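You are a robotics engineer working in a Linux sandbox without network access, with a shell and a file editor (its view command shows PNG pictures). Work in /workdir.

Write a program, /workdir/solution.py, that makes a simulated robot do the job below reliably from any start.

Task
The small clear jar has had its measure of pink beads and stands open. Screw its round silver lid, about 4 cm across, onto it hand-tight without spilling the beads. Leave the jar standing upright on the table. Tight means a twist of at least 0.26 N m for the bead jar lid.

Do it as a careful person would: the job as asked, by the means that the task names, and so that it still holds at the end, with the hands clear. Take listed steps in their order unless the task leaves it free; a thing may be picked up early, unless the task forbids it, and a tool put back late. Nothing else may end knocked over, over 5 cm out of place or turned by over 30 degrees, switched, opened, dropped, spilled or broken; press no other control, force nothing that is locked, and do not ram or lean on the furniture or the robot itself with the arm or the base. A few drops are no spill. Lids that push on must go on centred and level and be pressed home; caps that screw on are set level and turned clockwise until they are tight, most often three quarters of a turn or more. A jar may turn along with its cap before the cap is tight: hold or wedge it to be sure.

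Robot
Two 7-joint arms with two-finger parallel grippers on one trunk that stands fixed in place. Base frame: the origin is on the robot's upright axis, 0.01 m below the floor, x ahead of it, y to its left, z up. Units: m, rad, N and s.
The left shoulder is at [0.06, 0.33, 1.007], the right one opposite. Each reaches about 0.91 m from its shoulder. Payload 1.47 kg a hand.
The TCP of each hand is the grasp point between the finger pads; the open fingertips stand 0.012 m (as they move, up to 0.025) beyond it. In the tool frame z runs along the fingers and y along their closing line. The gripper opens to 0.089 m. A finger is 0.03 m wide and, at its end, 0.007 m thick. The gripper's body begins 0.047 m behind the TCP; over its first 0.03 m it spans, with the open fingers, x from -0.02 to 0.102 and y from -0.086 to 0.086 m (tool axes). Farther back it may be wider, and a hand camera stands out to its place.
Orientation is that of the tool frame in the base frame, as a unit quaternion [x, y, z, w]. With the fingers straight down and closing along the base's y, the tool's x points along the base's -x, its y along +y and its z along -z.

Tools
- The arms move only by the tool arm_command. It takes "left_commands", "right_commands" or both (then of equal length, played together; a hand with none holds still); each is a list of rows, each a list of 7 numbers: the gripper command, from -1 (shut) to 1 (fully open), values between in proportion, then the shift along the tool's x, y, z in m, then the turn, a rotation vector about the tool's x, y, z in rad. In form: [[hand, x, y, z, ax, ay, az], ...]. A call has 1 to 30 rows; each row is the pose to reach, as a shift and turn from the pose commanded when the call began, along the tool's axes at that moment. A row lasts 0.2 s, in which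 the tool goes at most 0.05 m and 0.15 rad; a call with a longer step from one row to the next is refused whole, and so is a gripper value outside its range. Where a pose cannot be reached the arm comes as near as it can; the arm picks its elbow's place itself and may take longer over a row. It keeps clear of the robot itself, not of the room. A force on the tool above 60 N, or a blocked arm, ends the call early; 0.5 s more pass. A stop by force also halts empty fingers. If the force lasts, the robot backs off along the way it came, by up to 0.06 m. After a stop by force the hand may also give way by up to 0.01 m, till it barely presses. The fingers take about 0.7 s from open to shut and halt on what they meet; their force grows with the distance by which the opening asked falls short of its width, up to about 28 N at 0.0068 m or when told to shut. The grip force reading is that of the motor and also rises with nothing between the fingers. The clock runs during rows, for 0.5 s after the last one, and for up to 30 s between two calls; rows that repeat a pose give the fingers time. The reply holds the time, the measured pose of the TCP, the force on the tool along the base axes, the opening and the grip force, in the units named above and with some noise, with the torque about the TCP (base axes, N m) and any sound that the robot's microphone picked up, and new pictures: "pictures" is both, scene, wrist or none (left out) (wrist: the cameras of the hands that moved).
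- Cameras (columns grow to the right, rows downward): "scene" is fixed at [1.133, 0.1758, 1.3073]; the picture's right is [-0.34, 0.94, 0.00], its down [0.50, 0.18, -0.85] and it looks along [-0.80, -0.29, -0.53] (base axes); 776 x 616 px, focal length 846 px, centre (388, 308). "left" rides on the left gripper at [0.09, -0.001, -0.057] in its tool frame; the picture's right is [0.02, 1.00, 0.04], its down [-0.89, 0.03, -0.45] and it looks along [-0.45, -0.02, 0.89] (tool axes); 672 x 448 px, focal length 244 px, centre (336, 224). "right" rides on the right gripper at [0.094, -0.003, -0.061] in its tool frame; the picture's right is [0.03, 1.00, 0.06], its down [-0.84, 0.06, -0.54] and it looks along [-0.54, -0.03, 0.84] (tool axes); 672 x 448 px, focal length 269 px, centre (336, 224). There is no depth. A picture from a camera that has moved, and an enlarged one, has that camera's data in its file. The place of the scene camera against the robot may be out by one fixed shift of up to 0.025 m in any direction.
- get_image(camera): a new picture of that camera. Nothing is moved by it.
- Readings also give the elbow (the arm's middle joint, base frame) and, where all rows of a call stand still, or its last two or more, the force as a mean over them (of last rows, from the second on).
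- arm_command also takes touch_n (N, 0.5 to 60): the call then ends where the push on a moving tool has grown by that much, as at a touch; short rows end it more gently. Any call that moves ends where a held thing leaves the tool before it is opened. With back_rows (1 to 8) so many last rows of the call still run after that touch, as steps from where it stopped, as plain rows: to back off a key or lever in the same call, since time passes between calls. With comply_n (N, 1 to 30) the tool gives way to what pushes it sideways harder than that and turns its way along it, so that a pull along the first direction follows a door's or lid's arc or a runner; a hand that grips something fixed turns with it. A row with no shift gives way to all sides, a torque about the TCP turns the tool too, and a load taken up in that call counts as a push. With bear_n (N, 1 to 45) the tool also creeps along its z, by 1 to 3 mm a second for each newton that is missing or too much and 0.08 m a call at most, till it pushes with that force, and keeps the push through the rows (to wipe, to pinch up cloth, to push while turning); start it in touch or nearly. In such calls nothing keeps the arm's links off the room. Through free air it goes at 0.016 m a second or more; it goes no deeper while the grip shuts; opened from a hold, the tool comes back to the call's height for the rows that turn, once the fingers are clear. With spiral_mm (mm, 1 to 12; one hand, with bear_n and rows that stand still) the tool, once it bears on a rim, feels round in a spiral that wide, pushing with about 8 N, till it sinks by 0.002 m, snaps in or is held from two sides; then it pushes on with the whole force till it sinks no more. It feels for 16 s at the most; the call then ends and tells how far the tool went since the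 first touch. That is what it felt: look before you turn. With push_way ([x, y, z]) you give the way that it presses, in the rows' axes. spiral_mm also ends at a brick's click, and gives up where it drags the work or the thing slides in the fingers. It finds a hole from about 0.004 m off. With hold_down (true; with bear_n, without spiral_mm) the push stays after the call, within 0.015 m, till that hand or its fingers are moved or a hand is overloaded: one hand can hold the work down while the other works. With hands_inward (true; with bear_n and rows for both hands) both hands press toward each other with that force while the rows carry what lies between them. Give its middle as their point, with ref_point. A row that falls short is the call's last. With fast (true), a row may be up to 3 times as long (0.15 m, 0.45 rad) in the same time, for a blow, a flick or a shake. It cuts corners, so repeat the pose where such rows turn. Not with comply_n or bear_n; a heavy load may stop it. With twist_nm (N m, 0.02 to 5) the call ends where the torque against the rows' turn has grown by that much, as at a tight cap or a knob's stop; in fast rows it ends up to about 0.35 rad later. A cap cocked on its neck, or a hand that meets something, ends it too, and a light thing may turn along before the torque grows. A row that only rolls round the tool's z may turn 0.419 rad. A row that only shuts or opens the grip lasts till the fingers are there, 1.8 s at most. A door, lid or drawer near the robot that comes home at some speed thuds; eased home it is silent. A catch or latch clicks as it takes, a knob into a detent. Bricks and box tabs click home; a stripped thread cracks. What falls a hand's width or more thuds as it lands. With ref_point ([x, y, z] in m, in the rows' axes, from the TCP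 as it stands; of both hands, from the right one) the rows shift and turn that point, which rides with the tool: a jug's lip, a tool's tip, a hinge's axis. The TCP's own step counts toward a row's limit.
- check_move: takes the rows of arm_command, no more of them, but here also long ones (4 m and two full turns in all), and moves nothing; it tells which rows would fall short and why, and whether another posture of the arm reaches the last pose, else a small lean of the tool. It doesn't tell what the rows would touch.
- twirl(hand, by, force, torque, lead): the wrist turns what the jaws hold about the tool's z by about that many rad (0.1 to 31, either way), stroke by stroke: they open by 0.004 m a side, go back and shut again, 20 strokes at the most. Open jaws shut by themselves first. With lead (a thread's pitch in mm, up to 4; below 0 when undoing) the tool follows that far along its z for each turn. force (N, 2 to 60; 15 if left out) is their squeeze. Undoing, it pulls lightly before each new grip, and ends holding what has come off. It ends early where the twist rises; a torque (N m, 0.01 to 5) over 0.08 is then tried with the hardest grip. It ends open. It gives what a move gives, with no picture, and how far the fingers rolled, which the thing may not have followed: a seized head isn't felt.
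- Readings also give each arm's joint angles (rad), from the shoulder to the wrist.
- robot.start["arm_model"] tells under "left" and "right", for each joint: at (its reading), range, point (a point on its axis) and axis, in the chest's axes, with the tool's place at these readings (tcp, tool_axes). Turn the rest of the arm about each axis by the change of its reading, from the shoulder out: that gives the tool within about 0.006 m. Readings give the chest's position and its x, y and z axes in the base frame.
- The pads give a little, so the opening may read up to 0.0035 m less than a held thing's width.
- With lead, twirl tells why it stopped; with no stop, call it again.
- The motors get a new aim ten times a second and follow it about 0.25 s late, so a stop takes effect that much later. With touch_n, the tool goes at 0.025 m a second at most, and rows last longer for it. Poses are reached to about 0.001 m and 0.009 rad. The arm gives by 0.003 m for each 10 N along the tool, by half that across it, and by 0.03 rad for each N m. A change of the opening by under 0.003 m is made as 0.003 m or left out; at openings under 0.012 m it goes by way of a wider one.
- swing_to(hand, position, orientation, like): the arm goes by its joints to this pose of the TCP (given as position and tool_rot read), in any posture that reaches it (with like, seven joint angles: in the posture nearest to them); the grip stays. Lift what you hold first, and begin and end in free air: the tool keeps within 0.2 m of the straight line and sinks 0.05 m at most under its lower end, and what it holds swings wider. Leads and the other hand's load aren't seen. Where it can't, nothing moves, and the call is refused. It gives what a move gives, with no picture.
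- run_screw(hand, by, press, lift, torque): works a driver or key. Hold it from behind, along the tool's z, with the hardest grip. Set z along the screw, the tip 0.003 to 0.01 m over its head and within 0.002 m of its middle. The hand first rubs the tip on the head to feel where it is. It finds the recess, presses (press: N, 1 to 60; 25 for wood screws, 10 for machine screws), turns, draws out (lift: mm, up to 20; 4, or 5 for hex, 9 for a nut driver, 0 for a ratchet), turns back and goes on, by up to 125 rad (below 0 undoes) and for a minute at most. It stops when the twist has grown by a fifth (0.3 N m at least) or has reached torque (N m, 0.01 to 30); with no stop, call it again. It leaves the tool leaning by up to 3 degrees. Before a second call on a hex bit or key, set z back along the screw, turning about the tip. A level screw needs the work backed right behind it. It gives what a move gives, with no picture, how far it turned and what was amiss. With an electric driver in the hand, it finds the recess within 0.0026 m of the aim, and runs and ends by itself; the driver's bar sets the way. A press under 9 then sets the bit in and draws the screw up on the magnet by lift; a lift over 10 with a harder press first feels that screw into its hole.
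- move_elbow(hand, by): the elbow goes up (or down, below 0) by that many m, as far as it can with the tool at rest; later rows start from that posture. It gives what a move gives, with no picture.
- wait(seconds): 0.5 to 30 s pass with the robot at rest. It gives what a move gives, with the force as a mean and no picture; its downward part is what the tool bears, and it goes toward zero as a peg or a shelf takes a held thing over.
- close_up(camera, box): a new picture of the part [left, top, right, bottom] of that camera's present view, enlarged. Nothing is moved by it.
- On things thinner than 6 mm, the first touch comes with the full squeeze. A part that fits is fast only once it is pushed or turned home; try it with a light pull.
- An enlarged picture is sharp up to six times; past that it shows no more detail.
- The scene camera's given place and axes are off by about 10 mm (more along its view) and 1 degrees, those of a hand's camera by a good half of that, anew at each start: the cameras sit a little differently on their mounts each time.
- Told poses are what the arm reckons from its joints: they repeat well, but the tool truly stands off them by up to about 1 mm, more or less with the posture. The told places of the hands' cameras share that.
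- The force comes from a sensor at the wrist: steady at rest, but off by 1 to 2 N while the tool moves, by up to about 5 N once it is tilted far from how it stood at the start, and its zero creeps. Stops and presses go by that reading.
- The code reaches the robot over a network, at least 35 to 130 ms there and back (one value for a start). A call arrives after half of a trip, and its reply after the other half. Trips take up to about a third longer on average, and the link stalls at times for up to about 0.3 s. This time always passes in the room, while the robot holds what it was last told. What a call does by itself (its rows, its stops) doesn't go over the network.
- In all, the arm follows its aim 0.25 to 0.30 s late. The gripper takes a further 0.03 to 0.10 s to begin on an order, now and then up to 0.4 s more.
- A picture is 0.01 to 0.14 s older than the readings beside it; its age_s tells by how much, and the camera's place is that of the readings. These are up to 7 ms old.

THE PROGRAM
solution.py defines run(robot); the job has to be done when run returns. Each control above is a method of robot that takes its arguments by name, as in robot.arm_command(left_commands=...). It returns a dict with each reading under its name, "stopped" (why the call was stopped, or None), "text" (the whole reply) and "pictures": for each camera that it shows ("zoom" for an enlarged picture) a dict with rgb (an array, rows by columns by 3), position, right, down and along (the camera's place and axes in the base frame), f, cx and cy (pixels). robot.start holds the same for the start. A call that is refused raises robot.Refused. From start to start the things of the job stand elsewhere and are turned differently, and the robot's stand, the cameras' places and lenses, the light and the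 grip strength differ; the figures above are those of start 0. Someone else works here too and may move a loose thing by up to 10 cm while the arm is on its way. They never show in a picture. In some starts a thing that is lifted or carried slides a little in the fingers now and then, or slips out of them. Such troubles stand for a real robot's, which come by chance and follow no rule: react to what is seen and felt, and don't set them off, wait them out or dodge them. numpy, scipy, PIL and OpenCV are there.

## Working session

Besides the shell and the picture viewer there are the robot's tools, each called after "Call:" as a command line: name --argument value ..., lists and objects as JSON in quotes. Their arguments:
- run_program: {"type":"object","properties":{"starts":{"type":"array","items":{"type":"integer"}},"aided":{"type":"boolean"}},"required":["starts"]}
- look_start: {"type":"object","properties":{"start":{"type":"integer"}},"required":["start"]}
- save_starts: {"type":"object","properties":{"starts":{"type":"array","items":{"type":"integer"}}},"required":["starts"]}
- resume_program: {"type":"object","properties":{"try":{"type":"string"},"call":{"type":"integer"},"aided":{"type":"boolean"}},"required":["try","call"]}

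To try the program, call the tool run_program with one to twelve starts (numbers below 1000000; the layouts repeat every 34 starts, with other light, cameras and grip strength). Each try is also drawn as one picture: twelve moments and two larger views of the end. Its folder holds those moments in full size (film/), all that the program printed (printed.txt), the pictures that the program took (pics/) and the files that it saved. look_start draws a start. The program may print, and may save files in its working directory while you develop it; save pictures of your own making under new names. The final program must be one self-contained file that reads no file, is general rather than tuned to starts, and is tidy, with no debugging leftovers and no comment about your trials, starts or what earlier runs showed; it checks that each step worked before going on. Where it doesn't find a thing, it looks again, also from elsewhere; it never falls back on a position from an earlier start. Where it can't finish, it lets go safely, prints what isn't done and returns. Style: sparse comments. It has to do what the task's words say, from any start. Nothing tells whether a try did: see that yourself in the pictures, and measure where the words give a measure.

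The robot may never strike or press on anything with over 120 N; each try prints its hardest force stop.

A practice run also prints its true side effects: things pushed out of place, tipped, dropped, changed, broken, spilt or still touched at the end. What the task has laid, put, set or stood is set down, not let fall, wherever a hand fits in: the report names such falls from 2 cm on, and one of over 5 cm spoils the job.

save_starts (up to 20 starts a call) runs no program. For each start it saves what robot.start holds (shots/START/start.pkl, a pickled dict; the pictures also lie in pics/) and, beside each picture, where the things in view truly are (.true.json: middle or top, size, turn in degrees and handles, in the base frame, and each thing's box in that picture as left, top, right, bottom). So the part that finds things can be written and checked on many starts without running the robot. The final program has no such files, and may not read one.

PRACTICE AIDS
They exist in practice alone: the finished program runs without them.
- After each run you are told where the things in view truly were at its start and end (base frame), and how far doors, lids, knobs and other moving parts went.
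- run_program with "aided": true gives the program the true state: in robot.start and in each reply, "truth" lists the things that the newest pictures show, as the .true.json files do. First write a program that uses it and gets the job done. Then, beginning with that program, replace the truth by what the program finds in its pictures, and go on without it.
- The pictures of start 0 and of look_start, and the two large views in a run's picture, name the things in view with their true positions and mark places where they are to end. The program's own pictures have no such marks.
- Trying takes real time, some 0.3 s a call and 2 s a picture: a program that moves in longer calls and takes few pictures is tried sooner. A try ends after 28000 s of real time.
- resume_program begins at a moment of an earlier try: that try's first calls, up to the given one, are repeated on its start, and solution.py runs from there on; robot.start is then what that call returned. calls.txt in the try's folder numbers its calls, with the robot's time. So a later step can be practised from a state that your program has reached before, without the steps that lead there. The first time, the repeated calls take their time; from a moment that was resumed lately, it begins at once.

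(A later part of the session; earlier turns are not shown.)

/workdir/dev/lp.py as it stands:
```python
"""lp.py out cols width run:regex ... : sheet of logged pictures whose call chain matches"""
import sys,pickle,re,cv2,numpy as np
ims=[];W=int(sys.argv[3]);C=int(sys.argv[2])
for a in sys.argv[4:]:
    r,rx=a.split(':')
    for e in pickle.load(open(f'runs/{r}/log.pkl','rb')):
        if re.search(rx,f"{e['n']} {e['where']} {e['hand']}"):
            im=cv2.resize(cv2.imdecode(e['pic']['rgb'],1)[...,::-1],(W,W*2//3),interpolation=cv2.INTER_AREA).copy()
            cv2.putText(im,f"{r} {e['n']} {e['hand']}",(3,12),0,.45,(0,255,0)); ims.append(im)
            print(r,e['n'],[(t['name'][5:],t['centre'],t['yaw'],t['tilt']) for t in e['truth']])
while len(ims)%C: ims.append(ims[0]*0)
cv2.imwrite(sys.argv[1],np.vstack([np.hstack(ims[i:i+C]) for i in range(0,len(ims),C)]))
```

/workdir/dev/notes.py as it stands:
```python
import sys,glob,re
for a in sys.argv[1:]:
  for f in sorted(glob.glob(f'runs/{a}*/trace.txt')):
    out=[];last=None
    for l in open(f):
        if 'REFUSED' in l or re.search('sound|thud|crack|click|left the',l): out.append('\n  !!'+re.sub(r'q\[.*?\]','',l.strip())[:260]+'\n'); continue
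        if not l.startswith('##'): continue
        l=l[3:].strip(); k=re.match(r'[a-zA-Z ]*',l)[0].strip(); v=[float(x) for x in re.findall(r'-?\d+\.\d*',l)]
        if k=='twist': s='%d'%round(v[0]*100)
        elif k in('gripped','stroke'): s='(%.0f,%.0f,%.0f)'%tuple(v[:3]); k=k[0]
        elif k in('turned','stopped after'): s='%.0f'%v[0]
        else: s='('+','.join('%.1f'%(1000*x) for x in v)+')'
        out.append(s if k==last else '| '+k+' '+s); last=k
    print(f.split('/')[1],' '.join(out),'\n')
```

```bash
cd /workdir; python3 dev/notes.py 017 | sed -E 's/\| [gs] \([^)]*\) //g; s/twist [-0-9 ]*/twist /'
```

```text
017_start15 | lid in hand None () () 

017_start16 | lid in hand (0.7,0.2,-0.0) | touch (0.4,0.4,5.7) | pull True (0.0,-0.2,4.3) | stopped after 249 | twist | turned 273 

017_start22 | lid in hand None () () 

017_start24 
  !!56 let_go>release_lid>clear_rim>move l t80.7 p[0.5678,-0.1211,0.8567] yaw25.7 F[0.2,-0.4,0.0] Tz-0.01 g0.0  stopped in row 1 (left hand): the held thing left the tool; the commanded pose is now the measured one
 | lid in hand None () () 

017_start26 | lid in hand (1.9,0.0,0.2) | touch (0.2,-0.7,0.2) (-0.6,0.2,4.6) | pull False (-1.3,-0.3,3.3) 
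  !!160 work>screw>stroke>regrip>move arm_command REFUSED row 1 steps farther than a row can; nothing moved
 

017_start27 | lid in hand (0.6,0.1,-3.4) | touch (-0.3,-0.0,10.4) | pull False (-0.5,-0.2,4.4) | lid in hand (0.5,0.0,0.1) | touch (-0.2,0.2,5.8) | pull True (-0.3,-0.9,4.6) | stopped after 270 | twist | turned 272 

017_start28 | lid in hand None () | lid in hand (1.5,0.6,-0.2) | touch (-0.7,-0.1,4.7) | pull False (-0.7,-0.8,3.2) 

017_start6 | lid in hand None () () 
```

```bash
cd /workdir; for s in 26 28 27; do echo == $s; grep -m1 -B7 -A7 "## pull False" runs/017_start$s/trace.txt | sed -E 's/q\[[^]]*\]//' | cut -c1-190; done; grep -B6 REFUSED runs/017_start26/trace.txt | cut -c1-170; python3 dev/lp.py dev/s.png 4 320 017_start{24,22,15,6,28}':pinch_lid|bring_lid>measure' | cut -c1-150
```

```text
== 26
## touch [ 0.0002 -0.0007  0.0002]
128 work>seat_lid>move l t181.2 p[0.5727,-0.1146,0.8538] yaw27.5 F[0.4,-0.3,0.0] Tz0.01 g0.0405  
129 work>seat_lid>nudge>move l t183.5 p[0.573,-0.1147,0.8476] yaw27.5 F[0.5,-0.3,0.3] Tz0.01 g0.0405  stopped in row 9 (left hand): the force on the tool changed by as much as was asked; the
## touch [-0.0006  0.0002  0.0046]
130 work>seat_lid>nudge>move l t184.3 p[0.573,-0.1147,0.8475] yaw27.5 F[-0.3,0.1,2.3] Tz0.01 g0.0405  
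131 work>seat_lid>roll>move l t187.8 p[0.5725,-0.1158,0.8471] yaw-17.5 F[0.3,-3.1,2.6] Tz0.06 g0.0405  
132 work>seat_lid>nudge>move l t190.0 p[0.5722,-0.1145,0.8489] yaw-17.6 F[2.1,-3.8,-4.1] Tz0.06 g0.0405  
## pull False [-0.0013 -0.0003  0.0033]
133 let_go>release_lid>clear_rim>move l t191.4 p[0.5716,-0.1131,0.8538] yaw-17.6 F[-0.4,-0.1,0.1] Tz-0.01 g0.0405  stopped in row 1 (left hand): the force on the tool changed by as much as w
134 let_go>release_lid>grip l t192.4 p[0.5731,-0.1146,0.8533] yaw-17.6 F[0.0,-0.4,0.0] Tz0.01 g0.0563  
135 let_go>release_lid>rise>move l t193.6 p[0.5726,-0.1145,0.8781] yaw-17.5 F[0.3,-0.3,-0.4] Tz0.01 g0.0563  
136 let_go>release_lid>rise>move l t195.6 p[0.5144,-0.0644,0.9666] yaw-17.5 F[0.2,-0.2,-0.2] Tz0.0 g0.0563  
137 let_go>release_lid>grip l t197.6 p[0.5142,-0.064,0.9675] yaw-17.5 F[0.3,-0.3,-0.2] Tz0.01 g0.0889  
138 let_go>swing l t200.0 p[0.4206,0.3947,1.0196] yaw-0.2 F[0.5,-0.2,0.1] Tz0.0 g0.0889  
139 let_go>release_jar>grip r t201.1 p[0.5617,-0.1161,0.804] yaw27.7 F[1.2,-0.2,0.5] Tz0.11 g0.0557  
== 28
199 work>seat_lid>settle>nudge>move l t278.9 p[0.5827,-0.1048,0.8398] yaw26.1 F[-0.5,-0.2,0.0] Tz0.0 g0.0399  
200 work>seat_lid>settle>nudge>move l t279.7 p[0.5826,-0.1051,0.8397] yaw26.1 F[-0.4,-0.2,-0.1] Tz0.01 g0.0399  
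201 work>seat_lid>nudge>move l t282.4 p[0.5815,-0.1054,0.8336] yaw26.1 F[-0.5,-0.8,0.4] Tz0.01 g0.0399  stopped in row 11 (left hand): the force on the tool changed by as much as was asked; 
## touch [-0.0007 -0.0001  0.0047]
202 work>seat_lid>nudge>move l t283.2 p[0.5814,-0.1054,0.8336] yaw26.1 F[-0.7,-0.1,1.9] Tz0.02 g0.0399  
203 work>seat_lid>roll>move l t286.7 p[0.5818,-0.1059,0.8332] yaw-18.6 F[-1.6,-2.4,2.6] Tz0.03 g0.0399  
204 work>seat_lid>nudge>move l t288.9 p[0.5812,-0.1048,0.8351] yaw-18.8 F[0.6,-3.4,-3.5] Tz0.02 g0.0399  
## pull False [-0.0007 -0.0008  0.0032]
205 let_go>release_lid>clear_rim>move l t290.4 p[0.5813,-0.1036,0.8399] yaw-18.6 F[-1.8,-0.4,0.2] Tz0.0 g0.0399  stopped in row 1 (left hand): the force on the tool changed by as much as was
206 let_go>release_lid>grip l t291.4 p[0.5815,-0.1049,0.8401] yaw-18.8 F[-0.9,0.3,0.2] Tz0.0 g0.0559  
207 let_go>release_lid>rise>move l t292.5 p[0.5815,-0.1051,0.8655] yaw-18.8 F[-0.2,0.2,0.0] Tz0.01 g0.0559  
208 let_go>release_lid>rise>move l t293.9 p[0.5214,-0.0546,0.956] yaw-18.6 F[-0.6,-0.3,0.3] Tz0.02 g0.0559  
209 let_go>release_lid>grip l t295.1 p[0.5214,-0.0546,0.9556] yaw-18.8 F[-0.2,-0.2,0.2] Tz0.01 g0.0889  
210 let_go>swing l t297.5 p[0.4208,0.3951,1.0201] yaw0.1 F[-0.1,-0.5,0.1] Tz-0.03 g0.0889  
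211 let_go>release_jar>grip r t298.5 p[0.5718,-0.1068,0.7924] yaw26.3 F[0.0,-0.6,-0.1] Tz0.1 g0.0559  
== 27
## lid in hand [ 0.0006  0.0001 -0.0034]
127 work>seat_lid>move l t177.2 p[0.5848,-0.1006,0.8518] yaw27.1 F[-0.3,0.1,-0.3] Tz0.01 g0.0396  
128 work>seat_lid>nudge>move l t180.4 p[0.5847,-0.101,0.8396] yaw27.1 F[-0.1,-0.1,0.0] Tz0.01 g0.0396  
## touch [-0.0003 -0.      0.0104]
129 work>seat_lid>nudge>move l t181.3 p[0.5847,-0.101,0.8395] yaw27.1 F[0.2,-0.3,-0.4] Tz0.0 g0.0396  
130 work>seat_lid>roll>move l t184.7 p[0.5848,-0.1013,0.8393] yaw-17.8 F[0.2,-1.7,-0.4] Tz0.0 g0.0396  
131 work>seat_lid>nudge>move l t186.9 p[0.5845,-0.1009,0.8456] yaw-17.8 F[-0.2,0.2,-0.6] Tz0.01 g0.0396  
## pull False [-0.0005 -0.0002  0.0044]
132 let_go>release_lid>clear_rim>move l t188.9 p[0.5845,-0.1008,0.8766] yaw-17.8 F[-0.4,-0.2,-0.3] Tz0.0 g0.0396  
133 let_go>release_lid>clear_rim>move l t190.6 p[0.6236,-0.024,0.8757] yaw-17.8 F[-0.3,0.0,-0.2] Tz0.01 g0.0396  
134 let_go>release_lid>move l t195.0 p[0.6234,-0.0246,0.7912] yaw-17.8 F[-0.2,-0.1,0.8] Tz0.0 g0.0396  stopped in row 3 (left hand): the force on the tool changed by as much as was asked; th
135 let_go>release_lid>grip l t196.0 p[0.6234,-0.0246,0.7911] yaw-17.8 F[0.1,0.1,-0.3] Tz0.0 g0.0555  
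136 let_go>release_lid>rise>move l t197.8 p[0.6226,-0.0248,0.8759] yaw-17.8 F[0.2,0.3,-0.4] Tz-0.01 g0.0555  
137 let_go>release_lid>rise>move l t199.9 p[0.5673,0.0093,0.9646] yaw-17.8 F[0.0,-0.2,-0.2] Tz0.01 g0.0555  
138 let_go>release_lid>grip l t202.0 p[0.5675,0.0092,0.9657] yaw-17.8 F[0.2,-0.2,-0.3] Tz-0.01 g0.0888  
   measure closed jar [ 0.5694 -0.1123  0.7711] -> [ 0.5707 -0.1118  0.7714]
155 work>hold_jar>grip r t225.6 p[0.5599,-0.1174,0.8] yaw27.2 F[1.1,0.2,-0.1] Tz0.04 g0.0596 q[2.4,-1.8,-2.2,2.3,-0.7,-1.2,-1.3] 
156 work>hold_jar>grip r t227.3 p[0.5598,-0.1174,0.7999] yaw27.1 F[1.1,0.2,0.0] Tz0.03 g0.0475 q[2.4,-1.8,-2.2,2.3,-0.7,-1.2,-1.3] 
157 work>swing l t230.8 p[0.5131,-0.0628,0.9747] yaw26.8 F[0.4,-0.1,0.3] Tz0.0 g0.0889 q[0.9,0.5,-0.2,1.4,0.1,1.3,1.1] 
158 work>move l t232.8 p[0.5714,-0.1116,0.8854] yaw26.8 F[0.3,-0.3,0.2] Tz0.01 g0.0889 q[0.8,0.8,-0.2,1.1,0.1,1.2,1.1] 
159 work>screw>stroke>regrip>grip l t234.8 p[0.5713,-0.1118,0.8838] yaw27.4 F[0.2,-0.2,0.0] Tz0.01 g0.0519 q[0.8,0.8,-0.2,1.1,0.1,1.2,1.1] 
160 work>screw>stroke>regrip>move arm_command REFUSED row 1 steps farther than a row can; nothing moved
017_start24 38 [('jar', [0.567, -0.122, 0.794], 159.0, 0), ('jar lid', [0.671, 0.017, 0.77], -94.0, 0)]
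017_start24 108 [('jar', [0.563, -0.212, 0.794], 158.0, 0), ('jar lid', [0.615, -0.081, 0.77], -102.0, 180)]
017_start24 122 [('jar', [0.566, -0.12, 0.794], 158.0, 0), ('jar lid', [0.566, -0.12, 0.834], -40.0, 180)]
017_start24 178 [('jar', [0.564, -0.181, 0.794], 156.0, 0), ('jar lid', [0.611, -0.049, 0.77], -40.0, 180)]
017_start24 192 [('jar', [0.567, -0.121, 0.794], 156.0, 0), ('jar lid', [0.566, -0.12, 0.834], 21.0, 180)]
017_start22 38 [('jar', [0.58, -0.111, 0.784], 106.0, 0), ('jar lid', [0.663, 0.048, 0.761], -86.0, 0)]
017_start22 107 [('jar', [0.585, -0.184, 0.784], 105.0, 0), ('jar lid', [0.656, -0.053, 0.761], -81.0, 180)]
017_start22 121 [('jar', [0.579, -0.111, 0.784], 105.0, 0), ('jar lid', [0.578, -0.111, 0.823], -22.0, 180)]
017_start22 175 [('jar', [0.583, -0.159, 0.784], 105.0, 0), ('jar lid', [0.61, -0.026, 0.761], -19.0, 180)]
017_start22 189 [('jar', [0.579, -0.111, 0.784], 105.0, 0), ('jar lid', [0.578, -0.111, 0.825], 41.0, 180)]
017_start15 38 [('jar', [0.628, -0.058, 0.781], -101.0, 0), ('jar lid', [0.719, 0.084, 0.758], -89.0, 0)]
017_start15 111 [('jar', [0.629, -0.104, 0.781], -106.0, 0), ('jar lid', [0.696, 0.032, 0.758], -156.0, 180)]
017_start15 125 [('jar', [0.62, -0.049, 0.781], -107.0, 0), ('jar lid', [0.62, -0.049, 0.822], -104.0, 180)]
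017_start15 179 [('jar', [0.628, -0.105, 0.781], -108.0, 0), ('jar lid', [0.664, 0.029, 0.758], -104.0, 180)]
017_start15 193 [('jar', [0.624, -0.047, 0.781], -108.0, 0), ('jar lid', [0.626, -0.046, 0.822], -50.0, 180)]
017_start6 39 [('jar', [0.603, -0.143, 0.797], -75.0, 0), ('jar lid', [0.7, -0.009, 0.773], -91.0, 0)]
017_start6 51 [('jar', [0.603, -0.143, 0.797], -75.0, 0), ('jar lid', [0.663, 0.044, 0.773], -91.0, 0)]
017_start6 122 [('jar', [0.604, -0.119, 0.797], -79.0, 0), ('jar lid', [0.644, 0.014, 0.773], 4.0, 180)]
017_start6 136 [('jar', [0.604, -0.076, 0.797], -78.0, 0), ('jar lid', [0.604, -0.076, 0.836], 57.0, 180)]
017_start6 190 [('jar', [0.604, -0.135, 0.797], -80.0, 0), ('jar lid', [0.646, -0.002, 0.773], 57.0, 180)]
017_start6 204 [('jar', [0.605, -0.076, 0.797], -80.0, 0), ('jar lid', [0.604, -0.076, 0.836], 112.0, 180)]
017_start28 40 [('jar', [0.58, -0.125, 0.785], 111.0, 0), ('jar lid', [0.679, 0.013, 0.762], -92.0, 0)]
017_start28 115 [('jar', [0.578, -0.199, 0.785], 108.0, 0), ('jar lid', [0.626, -0.066, 0.762], -40.0, 0)]
017_start28 129 [('jar', [0.58, -0.106, 0.785], 108.0, 0), ('jar lid', [0.581, -0.106, 0.829], 23.0, 1)]
017_start28 183 [('jar', [0.58, -0.17, 0.785], 105.0, 0), ('jar lid', [0.623, -0.033, 0.762], 23.0, 0)]
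017_start28 197 [('jar', [0.581, -0.106, 0.785], 105.0, 0), ('jar lid', [0.581, -0.106, 0.825], 81.0, 0)]
```

View /workdir/dev/s.png

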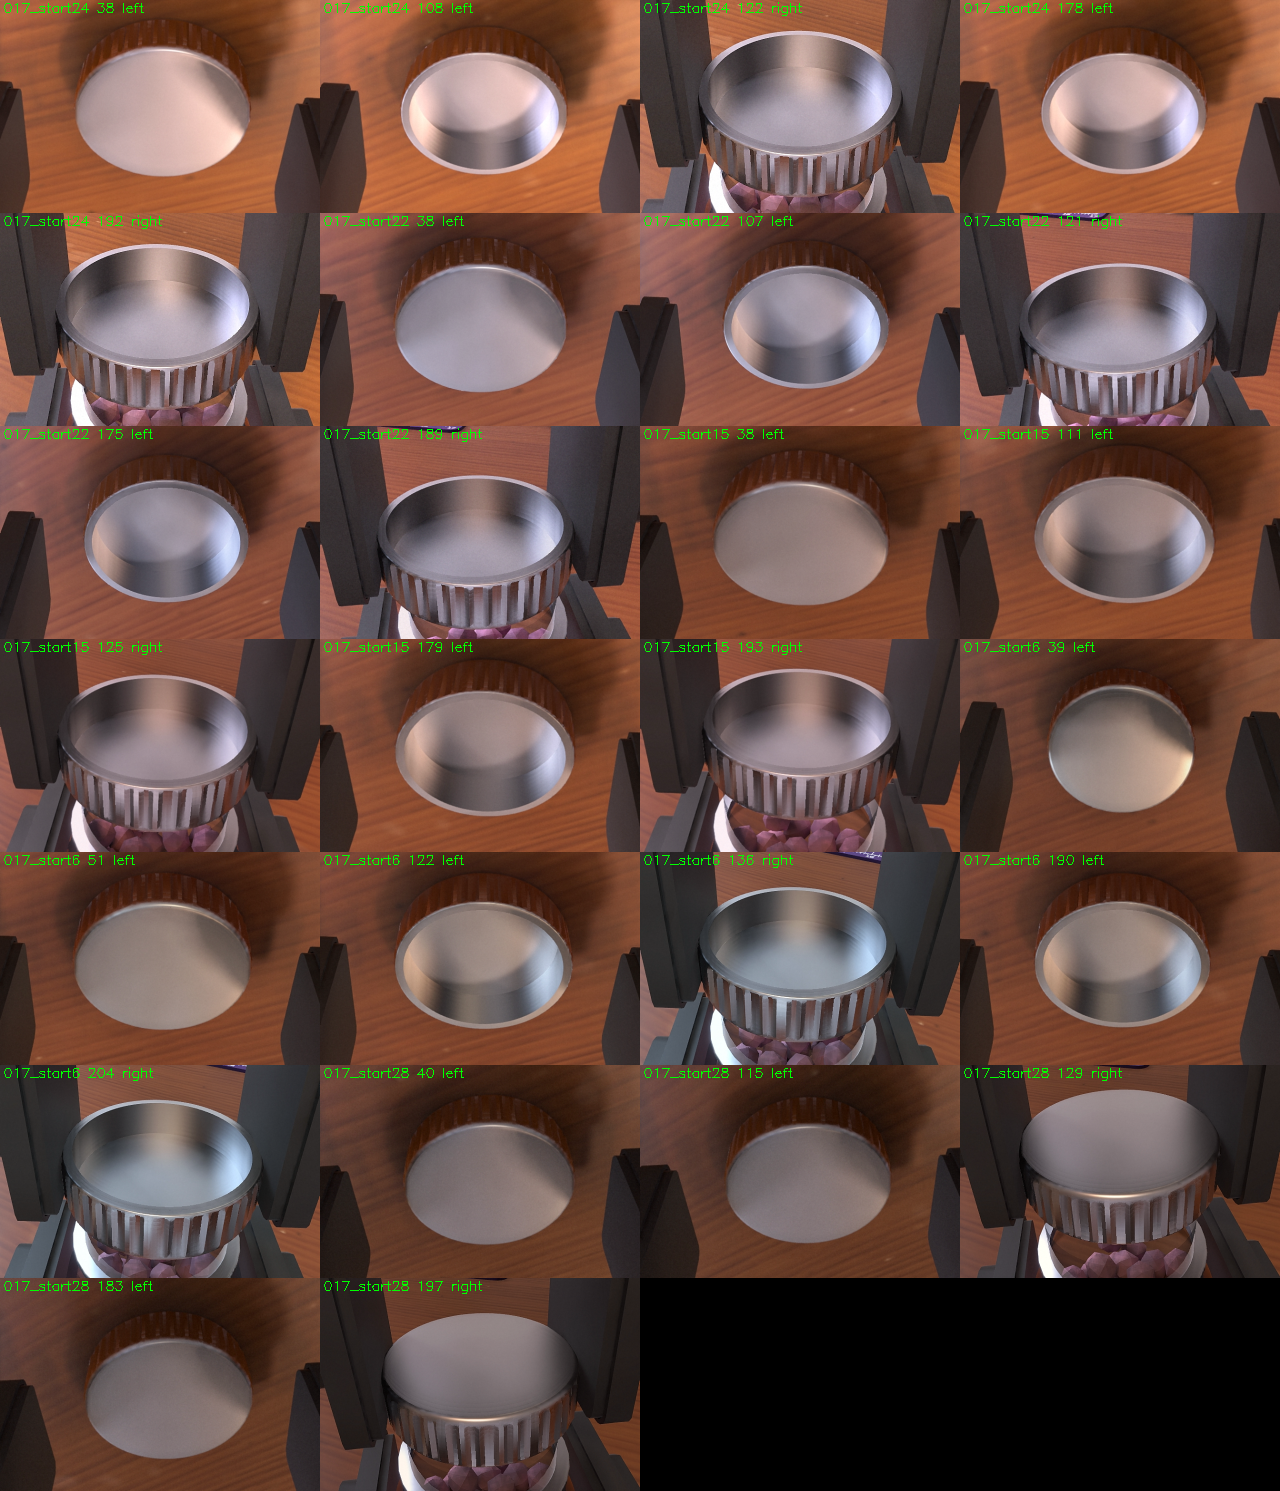

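```bash
cd /workdir && cat src/a_vision.py
```

```text
"""Screw the lid onto the bead jar.

The right hand slides the jar to near the table's front edge, where it can lie flat and hold
the jar out of the other hand's way. The left hand sets the lid on and turns it from above.
"""
from contextlib import suppress

import cv2
import numpy as np
from scipy.ndimage import map_coordinates
from scipy.optimize import least_squares
from scipy.spatial.transform import Rotation

UP = np.array([0.0, 0.0, 1.0])
OPEN = 0.089
FINGER_HALF = 0.015
DESK_HEIGHT = 0.76  # only sets the scale of the first search

LID_WIDTH, LID_HEIGHT, LID_FACE_R = 0.040, 0.011, 0.0197
JAR_WIDTH, JAR_HEIGHT, CLOSED_HEIGHT = 0.048, 0.058, 0.0612
COLLAR_R, COLLAR_HEIGHT = 0.0203, 0.0452  # the bright ring under the jar's neck
BEAD_DEPTH = 0.022


def unit(v):
    return v / np.linalg.norm(v, axis=-1, keepdims=True)


def bearing(angle):
    return np.stack([np.cos(angle), np.sin(angle), np.zeros_like(angle)], -1)


def azimuth(v):
    return float(np.arctan2(v[1], v[0]))


def at_height(p, z):
    return np.array([p[0], p[1], z])


def apart(a, b):
    return float(np.hypot(a[0] - b[0], a[1] - b[1]))


def sample(image, uv):
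    return map_coordinates(image, [uv[..., 1] - 0.5, uv[..., 0] - 0.5], order=1, mode="nearest")


def steepest(profiles, offsets):
    """Where each profile rises fastest, and how fast."""
    slope = np.gradient(profiles, offsets, axis=1)
    top = slope.max(1, keepdims=True)
    near = np.abs(np.arange(len(offsets)) - slope.argmax(1)[:, None]) < len(offsets) / 5
    weight = np.clip(slope - 0.5 * top, 0, None) * near + 1e-9
    return weight @ offsets / weight.sum(1), top[:, 0]


class View:
    """A picture with the place and axes of its camera."""

    def __init__(self, picture):
        self.rgb = np.asarray(picture["rgb"], np.float32)
        self.place = np.array(picture["position"], float)
        self.axes = np.column_stack([picture[k] for k in ("right", "down", "along")])
        self.f = picture["f"]
        self.centre = np.array([picture["cx"], picture["cy"]])

    def pixel(self, points):
        v = (points - self.place) @ self.axes
        return self.centre + self.f * v[..., :2] / np.maximum(v[..., 2:], 1e-3)

    def flatten(self, middle, span, step):
        """The level plane through `middle` as a picture: rows run along x, columns along y."""
        ticks = np.arange(-span, span + step / 2, step)
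        grid = middle + np.stack(np.meshgrid(ticks, ticks, [0.0], indexing="ij"), -1)[:, :, 0]
        uv = np.clip(self.pixel(grid) - 0.5, -9, 9999).astype(np.float32)
        blur = np.clip(0.4 * step * self.f / np.linalg.norm(middle - self.place), 0.5, 3)
        flat = cv2.remap(cv2.GaussianBlur(self.rgb, (0, 0), blur), uv, None, cv2.INTER_LINEAR,
                         borderMode=cv2.BORDER_REPLICATE)
        seen = ((uv > 0) & (uv < np.array(self.rgb.shape[1::-1]) - 1)).all(-1)
        return flat, seen, grid

    def colours(self, points):
        uv = self.pixel(points).reshape(-1, 2)
        return np.stack([sample(self.rgb[..., k], uv) for k in range(3)], -1)


def finger_outline(gap):
    """Points on the open fingers' silhouette, with their tangents and outward ways (tool axes)."""
    tip, pad = 0.0127, FINGER_HALF
    rows = []
    for side in (-1, 1):
        inner, outer = side * gap / 2, side * (gap / 2 + 0.007)
        for a, b, out, count in (
                ((-pad, inner, tip - 0.022), (-pad, inner, tip - 0.004), (-1, -side, 0), 10),
                ((-0.011, inner, tip - 0.0002), (0.011, inner, tip - 0.0002), (0, -side, 1), 12),
                ((0.0145, inner + side * 0.003, tip - 0.0005),
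                 (0.0145, outer - side * 0.001, tip - 0.0005), (1, 0, 1), 5),
                ((FINGER_HALF, outer, tip - 0.011), (FINGER_HALF, outer, tip - 0.003), (1, side, 0), 8)):
            rows += [(p, np.subtract(b, a), out) for p in np.linspace(a, b, count)]
    return np.array(rows, float).transpose(1, 0, 2)


def mount_error(view, tcp, rot, gap):
    """Shift and turn (camera axes) that lay a hand camera's picture onto its own fingers.

    Also tells the share of the outline that fits.
    """
    points, tangent, outward = finger_outline(gap) @ rot.T @ view.axes
    points += (tcp - view.place) @ view.axes
    sight = unit(points.mean(0))

    def turn(roll):
        return Rotation.from_rotvec(roll * sight).as_matrix()

    def pixel(where, roll=0.0):
        v = where @ turn(roll)
        return view.centre + view.f * v[..., :2] / v[..., 2:]

    normal = unit(pixel(points + 0.01 * tangent) - pixel(points))[:, ::-1] * [-1, 1]
    normal *= np.sign(((pixel(points + 1e-4 * outward) - pixel(points)) * normal).sum(1))[:, None]
    px = view.f / 250
    light = cv2.GaussianBlur(view.rgb.max(2), (0, 0), 0.8)
    soft = cv2.GaussianBlur(np.log(light + 10), (0, 0), px)
    error = np.zeros(4)
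    for span, step, roll_step, reach in ((0.016, 0.0016, 0.02, 5 * px), (0.003, 0.0005, 0.012, 2 * px)):
        ticks = np.arange(-span, span + step / 2, step)
        shifts = error[:3] + np.stack(np.meshgrid(ticks, ticks, 2.2 * ticks), -1).reshape(-1, 1, 3)
        rolls = error[3] + roll_step * np.arange(-2, 3)
        scores = []
        for roll in rolls:
            uv = pixel(points - shifts, roll)
            contrast = sample(soft, uv + reach * normal) - sample(soft, uv - reach * normal)
            each = np.clip(contrast, -0.2, 0.6).reshape(len(shifts), 2, -1).mean(2)
            scores.append(each.min(1) + each.mean(1))
        k, n = np.unravel_index(np.argmax(scores), np.shape(scores))
        error = np.r_[shifts[n, 0], rolls[k]]
    offsets = np.arange(-3, 3.01, 0.1) * px
    for _ in range(3):
        uv = pixel(points - error[:3], error[3])
        found, _ = steepest(sample(light, uv[:, None] + offsets[:, None] * normal[:, None]), offsets)
        edge = uv + found[:, None] * normal
        fit = least_squares(lambda e: ((pixel(points - e[:3], e[3]) - edge) * normal).sum(1) / (0.4 * px),
                            error, loss="soft_l1", x_scale=0.001)
        error = fit.x
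    return error[:3], turn(error[3]), float(np.mean(np.abs(fit.fun) < 1.5))


def paleness(rgb):
    return np.log(rgb.min(-1) + 12)


def peaks(score, grid, least, count):
    score, found = score.copy(), []
    while len(found) < count and score.max() > least:
        found.append(np.unravel_index(score.argmax(), score.shape))
        score[np.linalg.norm(grid - grid[found[-1]], axis=-1) < 0.03] = 0
    return found


def pale_circles(view, middle, span, radius, step, scales, count):
    """The best pale round shapes in the level plane through `middle`, as (centre, radius)."""
    flat, seen, grid = view.flatten(middle, span + 1.3 * radius, step)
    gx, gy = np.gradient(cv2.GaussianBlur(paleness(flat), (0, 0), 1.0))
    size = np.hypot(gx, gy) + 0.05
    gx, gy = gx * seen / size, gy * seen / size
    scores = []
    for scale in scales:
        r = radius * scale / step
        dx, dy = np.mgrid[-int(r) - 2:int(r) + 3, -int(r) - 2:int(r) + 3]
        band = np.exp(-(np.hypot(dx, dy) - r) ** 2)
        band /= -r * band.sum()
        scores.append(cv2.filter2D(gx, -1, band * dx) + cv2.filter2D(gy, -1, band * dy))
    best, which = np.max(scores, 0), np.argmax(scores, 0)
    best[np.abs(grid - middle).max(-1) > span] = 0
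    return [(grid[peak], radius * scales[which[peak]]) for peak in peaks(best, grid, 0.12, count)]


def trace_circle(view, centre, radius):
    """Refine a level circle on its edge; also tells the share of the edge that was seen."""
    rays = bearing(np.linspace(0, 2 * np.pi, 120, endpoint=False))
    pale = np.sqrt(cv2.GaussianBlur(view.rgb, (0, 0), 1.0).min(-1) + 5)
    grain = max(0.0002, 0.7 * np.linalg.norm(centre - view.place) / view.f)
    for width in (0.0016, 0.0010):
        offsets = np.linspace(1, -1, 41) * (width + 2 * grain)
        points = centre + (radius + offsets)[:, None] * rays[:, None]
        found, slope = steepest(sample(pale, view.pixel(points)), -offsets)
        edge = (centre + (radius - found)[:, None] * rays)[:, :2]
        weight = np.clip(slope / (np.percentile(slope, 60) + 1e-6), 0.05, 1)
        fit = least_squares(
            lambda c: weight * (np.linalg.norm(edge - c[:2], axis=1) - c[2]) / grain,
            [centre[0], centre[1], radius], loss="cauchy", x_scale=0.001)
        centre, radius = at_height(fit.x, centre[2]), fit.x[2]
    return centre, radius, float(np.mean((np.abs(fit.fun) < 2 * weight) & (weight > 0.2)))


def disc(centre, radius):
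    k = np.arange(300) + 0.5
    return centre + radius * np.sqrt(k / 300)[:, None] * bearing(2.4 * k)


def roughness(view, points):
    here = np.log(view.colours(points).sum(1) + 30)
    around = [np.log(view.colours(points + 0.003 * bearing(a * np.pi / 2)).sum(1) + 30) for a in range(4)]
    return float(np.median(np.abs(here - np.mean(around, 0))))


def is_lid(view, top):
    face = disc(top, 0.013)
    colour = np.median(view.colours(face), 0)
    return roughness(view, face) < 0.035 and colour.min() > 0.55 * colour.max()


def is_jar(view, collar):
    beads = disc(collar - BEAD_DEPTH * UP, 0.013)
    red, green, blue = view.colours(beads).T
    return roughness(view, beads) > 0.03 and np.mean((red > 1.1 * green) & (blue > 0.95 * green)) > 0.25


# Each thing is known by a pale level circle: its radius, its height, and a test of what it encloses.
CIRCLES = {
    "lid": (LID_FACE_R, LID_HEIGHT, is_lid),
    "open jar": (COLLAR_R, COLLAR_HEIGHT, is_jar),
    "closed jar": (LID_FACE_R, CLOSED_HEIGHT, is_lid),
}


def pink_spots(view, middle, span, count):
    """Centres of jar-sized patches that are pinker than all their surroundings."""
    step = 0.002
    flat, seen, grid = view.flatten(middle, span, step)
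    red, green, blue = np.moveaxis(np.log(flat + 25), -1, 0)
    pink = cv2.GaussianBlur(np.minimum(blue - green, red - green), (0, 0), 0.007 / step)
    ring = np.rint(0.045 / step * bearing(np.arange(12) * np.pi / 6)[:, :2]).astype(int)
    around = np.sort([np.roll(pink, tuple(shift), (0, 1)) for shift in ring], 0)[-3]
    return [grid[peak] for peak in peaks((pink - around) * seen, grid, 0.05, count)]


def candidates(view, thing, middle, span):
    """Rough places where the thing may stand on the plane through `middle`, the likeliest first."""
    radius, height, likely = CIRCLES[thing]
    if thing == "open jar":
        places = [spot + BEAD_DEPTH * UP for spot in pink_spots(view, middle + (height - BEAD_DEPTH) * UP, span, 8)]
    else:
        places = [c for c, _ in pale_circles(view, middle + height * UP, span, radius, 0.002, (0.9, 1.0, 1.1), 8)]
    return [place - height * UP for place in places if likely(view, place)]


def measure(view, thing, guess, span):
    """The middle of the thing's foot near `guess`, or None; its apparent size gives its distance."""
    radius, height, likely = CIRCLES[thing]
    for circle in pale_circles(view, guess + height * UP, span, radius, 0.0005, np.arange(0.84, 1.17, 0.02), 2):
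        centre, seen_radius, seen_share = trace_circle(view, *circle)
        centre = view.place + (centre - view.place) * radius / seen_radius
        if seen_share > 0.55 and likely(view, centre):
            return centre - height * UP
    return None


def front_edge(views, middle):
    """The table's front edge, a point and the way inward: the line on which all views agree."""
    step, span = 0.002, 0.42
    slopes = np.arange(-0.3, 0.301, 0.005)
    scores = []
    for view in views:
        flat, seen, grid = view.flatten(middle, span, step)
        red, green, blue = np.moveaxis(np.log(cv2.GaussianBlur(flat, (0, 0), 1.2) + 12), -1, 0)
        tint = np.stack([0.5 * green, 2 * (red - green), green - blue], -1)
        seen = cv2.erode((seen & (flat.max(-1) > 55)).astype(np.float32), np.ones((7, 7)))
        change = np.clip(np.roll(tint, -2, 0) - np.roll(tint, 2, 0), -0.4, 0.4) * seen[..., None]
        stack, n = np.dstack([change, seen]), len(seen)
        sums = np.array([cv2.warpAffine(stack, np.array([[1, 0, 0], [-s, 1, s * (n - 1) / 2]]), (n, n)).sum(1)
                         for s in slopes])
        score = np.linalg.norm(sums[..., :3], axis=-1) / (sums[..., 3] + 40)
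        scores.append(0.1 * score + cv2.dilate(score, np.ones((7, 7))))
    both = np.prod(scores, 0)
    both[:, n // 2:] = 0
    k, row = np.unravel_index(both.argmax(), both.shape)
    return grid[row, n // 2], unit(np.array([1.0, -slopes[k], 0.0]))
```

```bash
cd /workdir && cat src/b_hand.py
```

```text
class Trouble(Exception):
    """A step did not work out."""


def tool_axes(heading, pitch):
    """Fingers along `heading`, pitched down by `pitch` degrees, the camera above or ahead."""
    ahead, pitch = bearing(heading), np.radians(pitch)
    z = ahead * np.cos(pitch) - UP * np.sin(pitch)
    x = ahead * np.sin(pitch) + UP * np.cos(pitch)
    return np.column_stack([x, np.cross(z, x), z])


def tip_length(opening):
    return float(np.interp(opening, [0.040, 0.048, 0.055, 0.070, OPEN], [0.0247, 0.0237, 0.0227, 0.019, 0.0127]))


class Hand:
    """One arm with its gripper and camera; `readings` is shared between the two."""

    def __init__(self, robot, side, readings):
        self.robot, self.side, self.readings = robot, side, readings
        self.shoulder = np.add(readings["chest position"], readings["arm_model"][side]["point"][0])
        self.opening = OPEN
        self.aim = (self.position, self.rot)
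        self.camera = View(readings["pictures"][side])
        self.mount = (self.rot.T @ (self.camera.place - self.position), self.rot.T @ self.camera.axes)
        self.shift, self.turn, self.fit = np.zeros(3), np.eye(3), 0.0

    def reading(self, name):
        return np.array(self.readings[f"{self.side}_{name}"], float)

    @property
    def position(self):
        return self.reading("position")

    @property
    def rot(self):
        return Rotation.from_quat(self.reading("tool_rot")).as_matrix()

    @property
    def force(self):
        return self.reading("force")

    @property
    def twist(self):
        return float(self.reading("wrist_torque")[2])

    @property
    def gap(self):
        return float(self.reading("finger_gap"))

    @property
    def loaded(self):
        return self.opening == 0 and self.gap > 0.008

    def holds(self, width):
        return self.opening == 0 and abs(self.gap - width) < 0.1 * width

    def centred(self, point):
        """Where the closing fingers push a point."""
        across = self.rot[:, 1]
        return point - across * ((point - self.position) @ across)

    def reaches(self, tcp, pitch, spare=0.02):
        pitch = np.radians(pitch)
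        out = apart(tcp, self.shoulder) - 0.247 * np.cos(pitch) - 0.076 * np.sin(pitch)
        up = tcp[2] - self.shoulder[2] + 0.247 * np.sin(pitch) - 0.076 * np.cos(pitch)
        return np.hypot(out, up) < 0.648 - spare

    def move(self, position=None, rot=None, speed=0.2, spin=0.7, rest=0, **options):
        """Go straight to a pose. Returns why the arm stopped early, or None."""
        position = self.aim[0] if position is None else np.array(position, float)
        rot = self.aim[1] if rot is None else rot
        while True:
            start, axes = self.aim
            shift, turn = axes.T @ (position - start), Rotation.from_matrix(axes.T @ rot).as_rotvec()
            count = int(5 * max(np.linalg.norm(shift) / speed, np.linalg.norm(turn) / spin)) + 1
            parts = np.minimum(np.arange(1, count + rest + 1) / count, 1)[:30]
            rows = [[2 * self.opening / OPEN - 1, *(part * shift).tolist(), *(part * turn).tolist()] for part in parts]
            reply = self.robot.arm_command(**{f"{self.side}_commands": rows}, **options)
            self.readings.update(reply)
            self.aim = (start + parts[-1] * axes @ shift, axes @ Rotation.from_rotvec(parts[-1] * turn).as_matrix())
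            if reply["stopped"] or "bear_n" in options:
                self.aim = (self.position, self.rot)
                return reply["stopped"]
            if np.linalg.norm(self.aim[0] - self.position) > 0.008 or np.abs(self.aim[1] - self.rot).max() > 0.07:
                self.aim = (self.position, self.rot)
                raise Trouble(f"the {self.side} arm fell short")
            if parts[-1] == 1:
                return None

    def nudge(self, shift, **options):
        return self.move(self.aim[0] + shift, **options)

    def roll(self, angle, **options):
        return self.move(rot=self.aim[1] @ Rotation.from_rotvec(angle * UP).as_matrix(), **options)

    def settle(self, within):
        """Take out what is left between the measured pose and the wanted one."""
        position, rot = self.aim
        for _ in range(4):
            if np.linalg.norm(position - self.position) < within:
                break
            self.nudge(0.7 * (position - self.position), speed=0.02)
        self.aim = (position, rot)

    def swing(self, position, rot, like):
        self.readings.update(self.robot.swing_to(
            hand=self.side, position=[float(v) for v in position],
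            orientation=Rotation.from_matrix(rot).as_quat().tolist(), like=like))
        self.aim = (self.position, self.rot)

    def grip(self, *openings):
        for self.opening in openings:
            row = [2 * self.opening / OPEN - 1] + [0] * 6
            self.readings.update(self.robot.arm_command(**{f"{self.side}_commands": [row]}))
            if self.readings["stopped"]:
                self.aim = (self.position, self.rot)

    def feel(self):
        self.readings.update(self.robot.wait(seconds=0.5))
        return self.force

    def picture(self, around=None, span=0.04):
        """What the camera sees now, as told: all of it, or enlarged around a point."""
        if around is None:
            return View(self.robot.get_image(camera=self.side)["pictures"][self.side])
        self.camera.axes = self.rot @ self.mount[1]
        self.camera.place = self.position + self.rot @ self.mount[0] + self.camera.axes @ self.shift
        size = np.array(self.camera.rgb.shape[1::-1])
        corners = self.camera.pixel(around + span * bearing(np.arange(8) * np.pi / 4))
        part = size * np.clip((np.ptp(corners, axis=0) / size).max(), 1 / 5, 1)
        corner = np.clip((corners.min(0) + corners.max(0) - part) / 2, 0, size - part)
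        box = [int(v) for v in (*corner, *(corner + part))]
        return View(self.robot.close_up(camera=self.side, box=box)["pictures"]["zoom"])

    def look(self, around=None, span=0.04):
        view = self.picture(around, span)
        view.place, view.axes = view.place + view.axes @ self.shift, view.axes @ self.turn
        return view

    def measure(self, thing, guess, span):
        return measure(self.look(guess + CIRCLES[thing][1] * UP, 0.025 + span), thing, guess, span)

    def calibrate(self, view):
        """Find how the camera really sits from a picture of the open fingers."""
        shift, turn, fit = mount_error(view, self.position, self.rot, self.gap)
        if fit > self.fit:
            self.shift, self.turn, self.fit = shift, turn, fit
```

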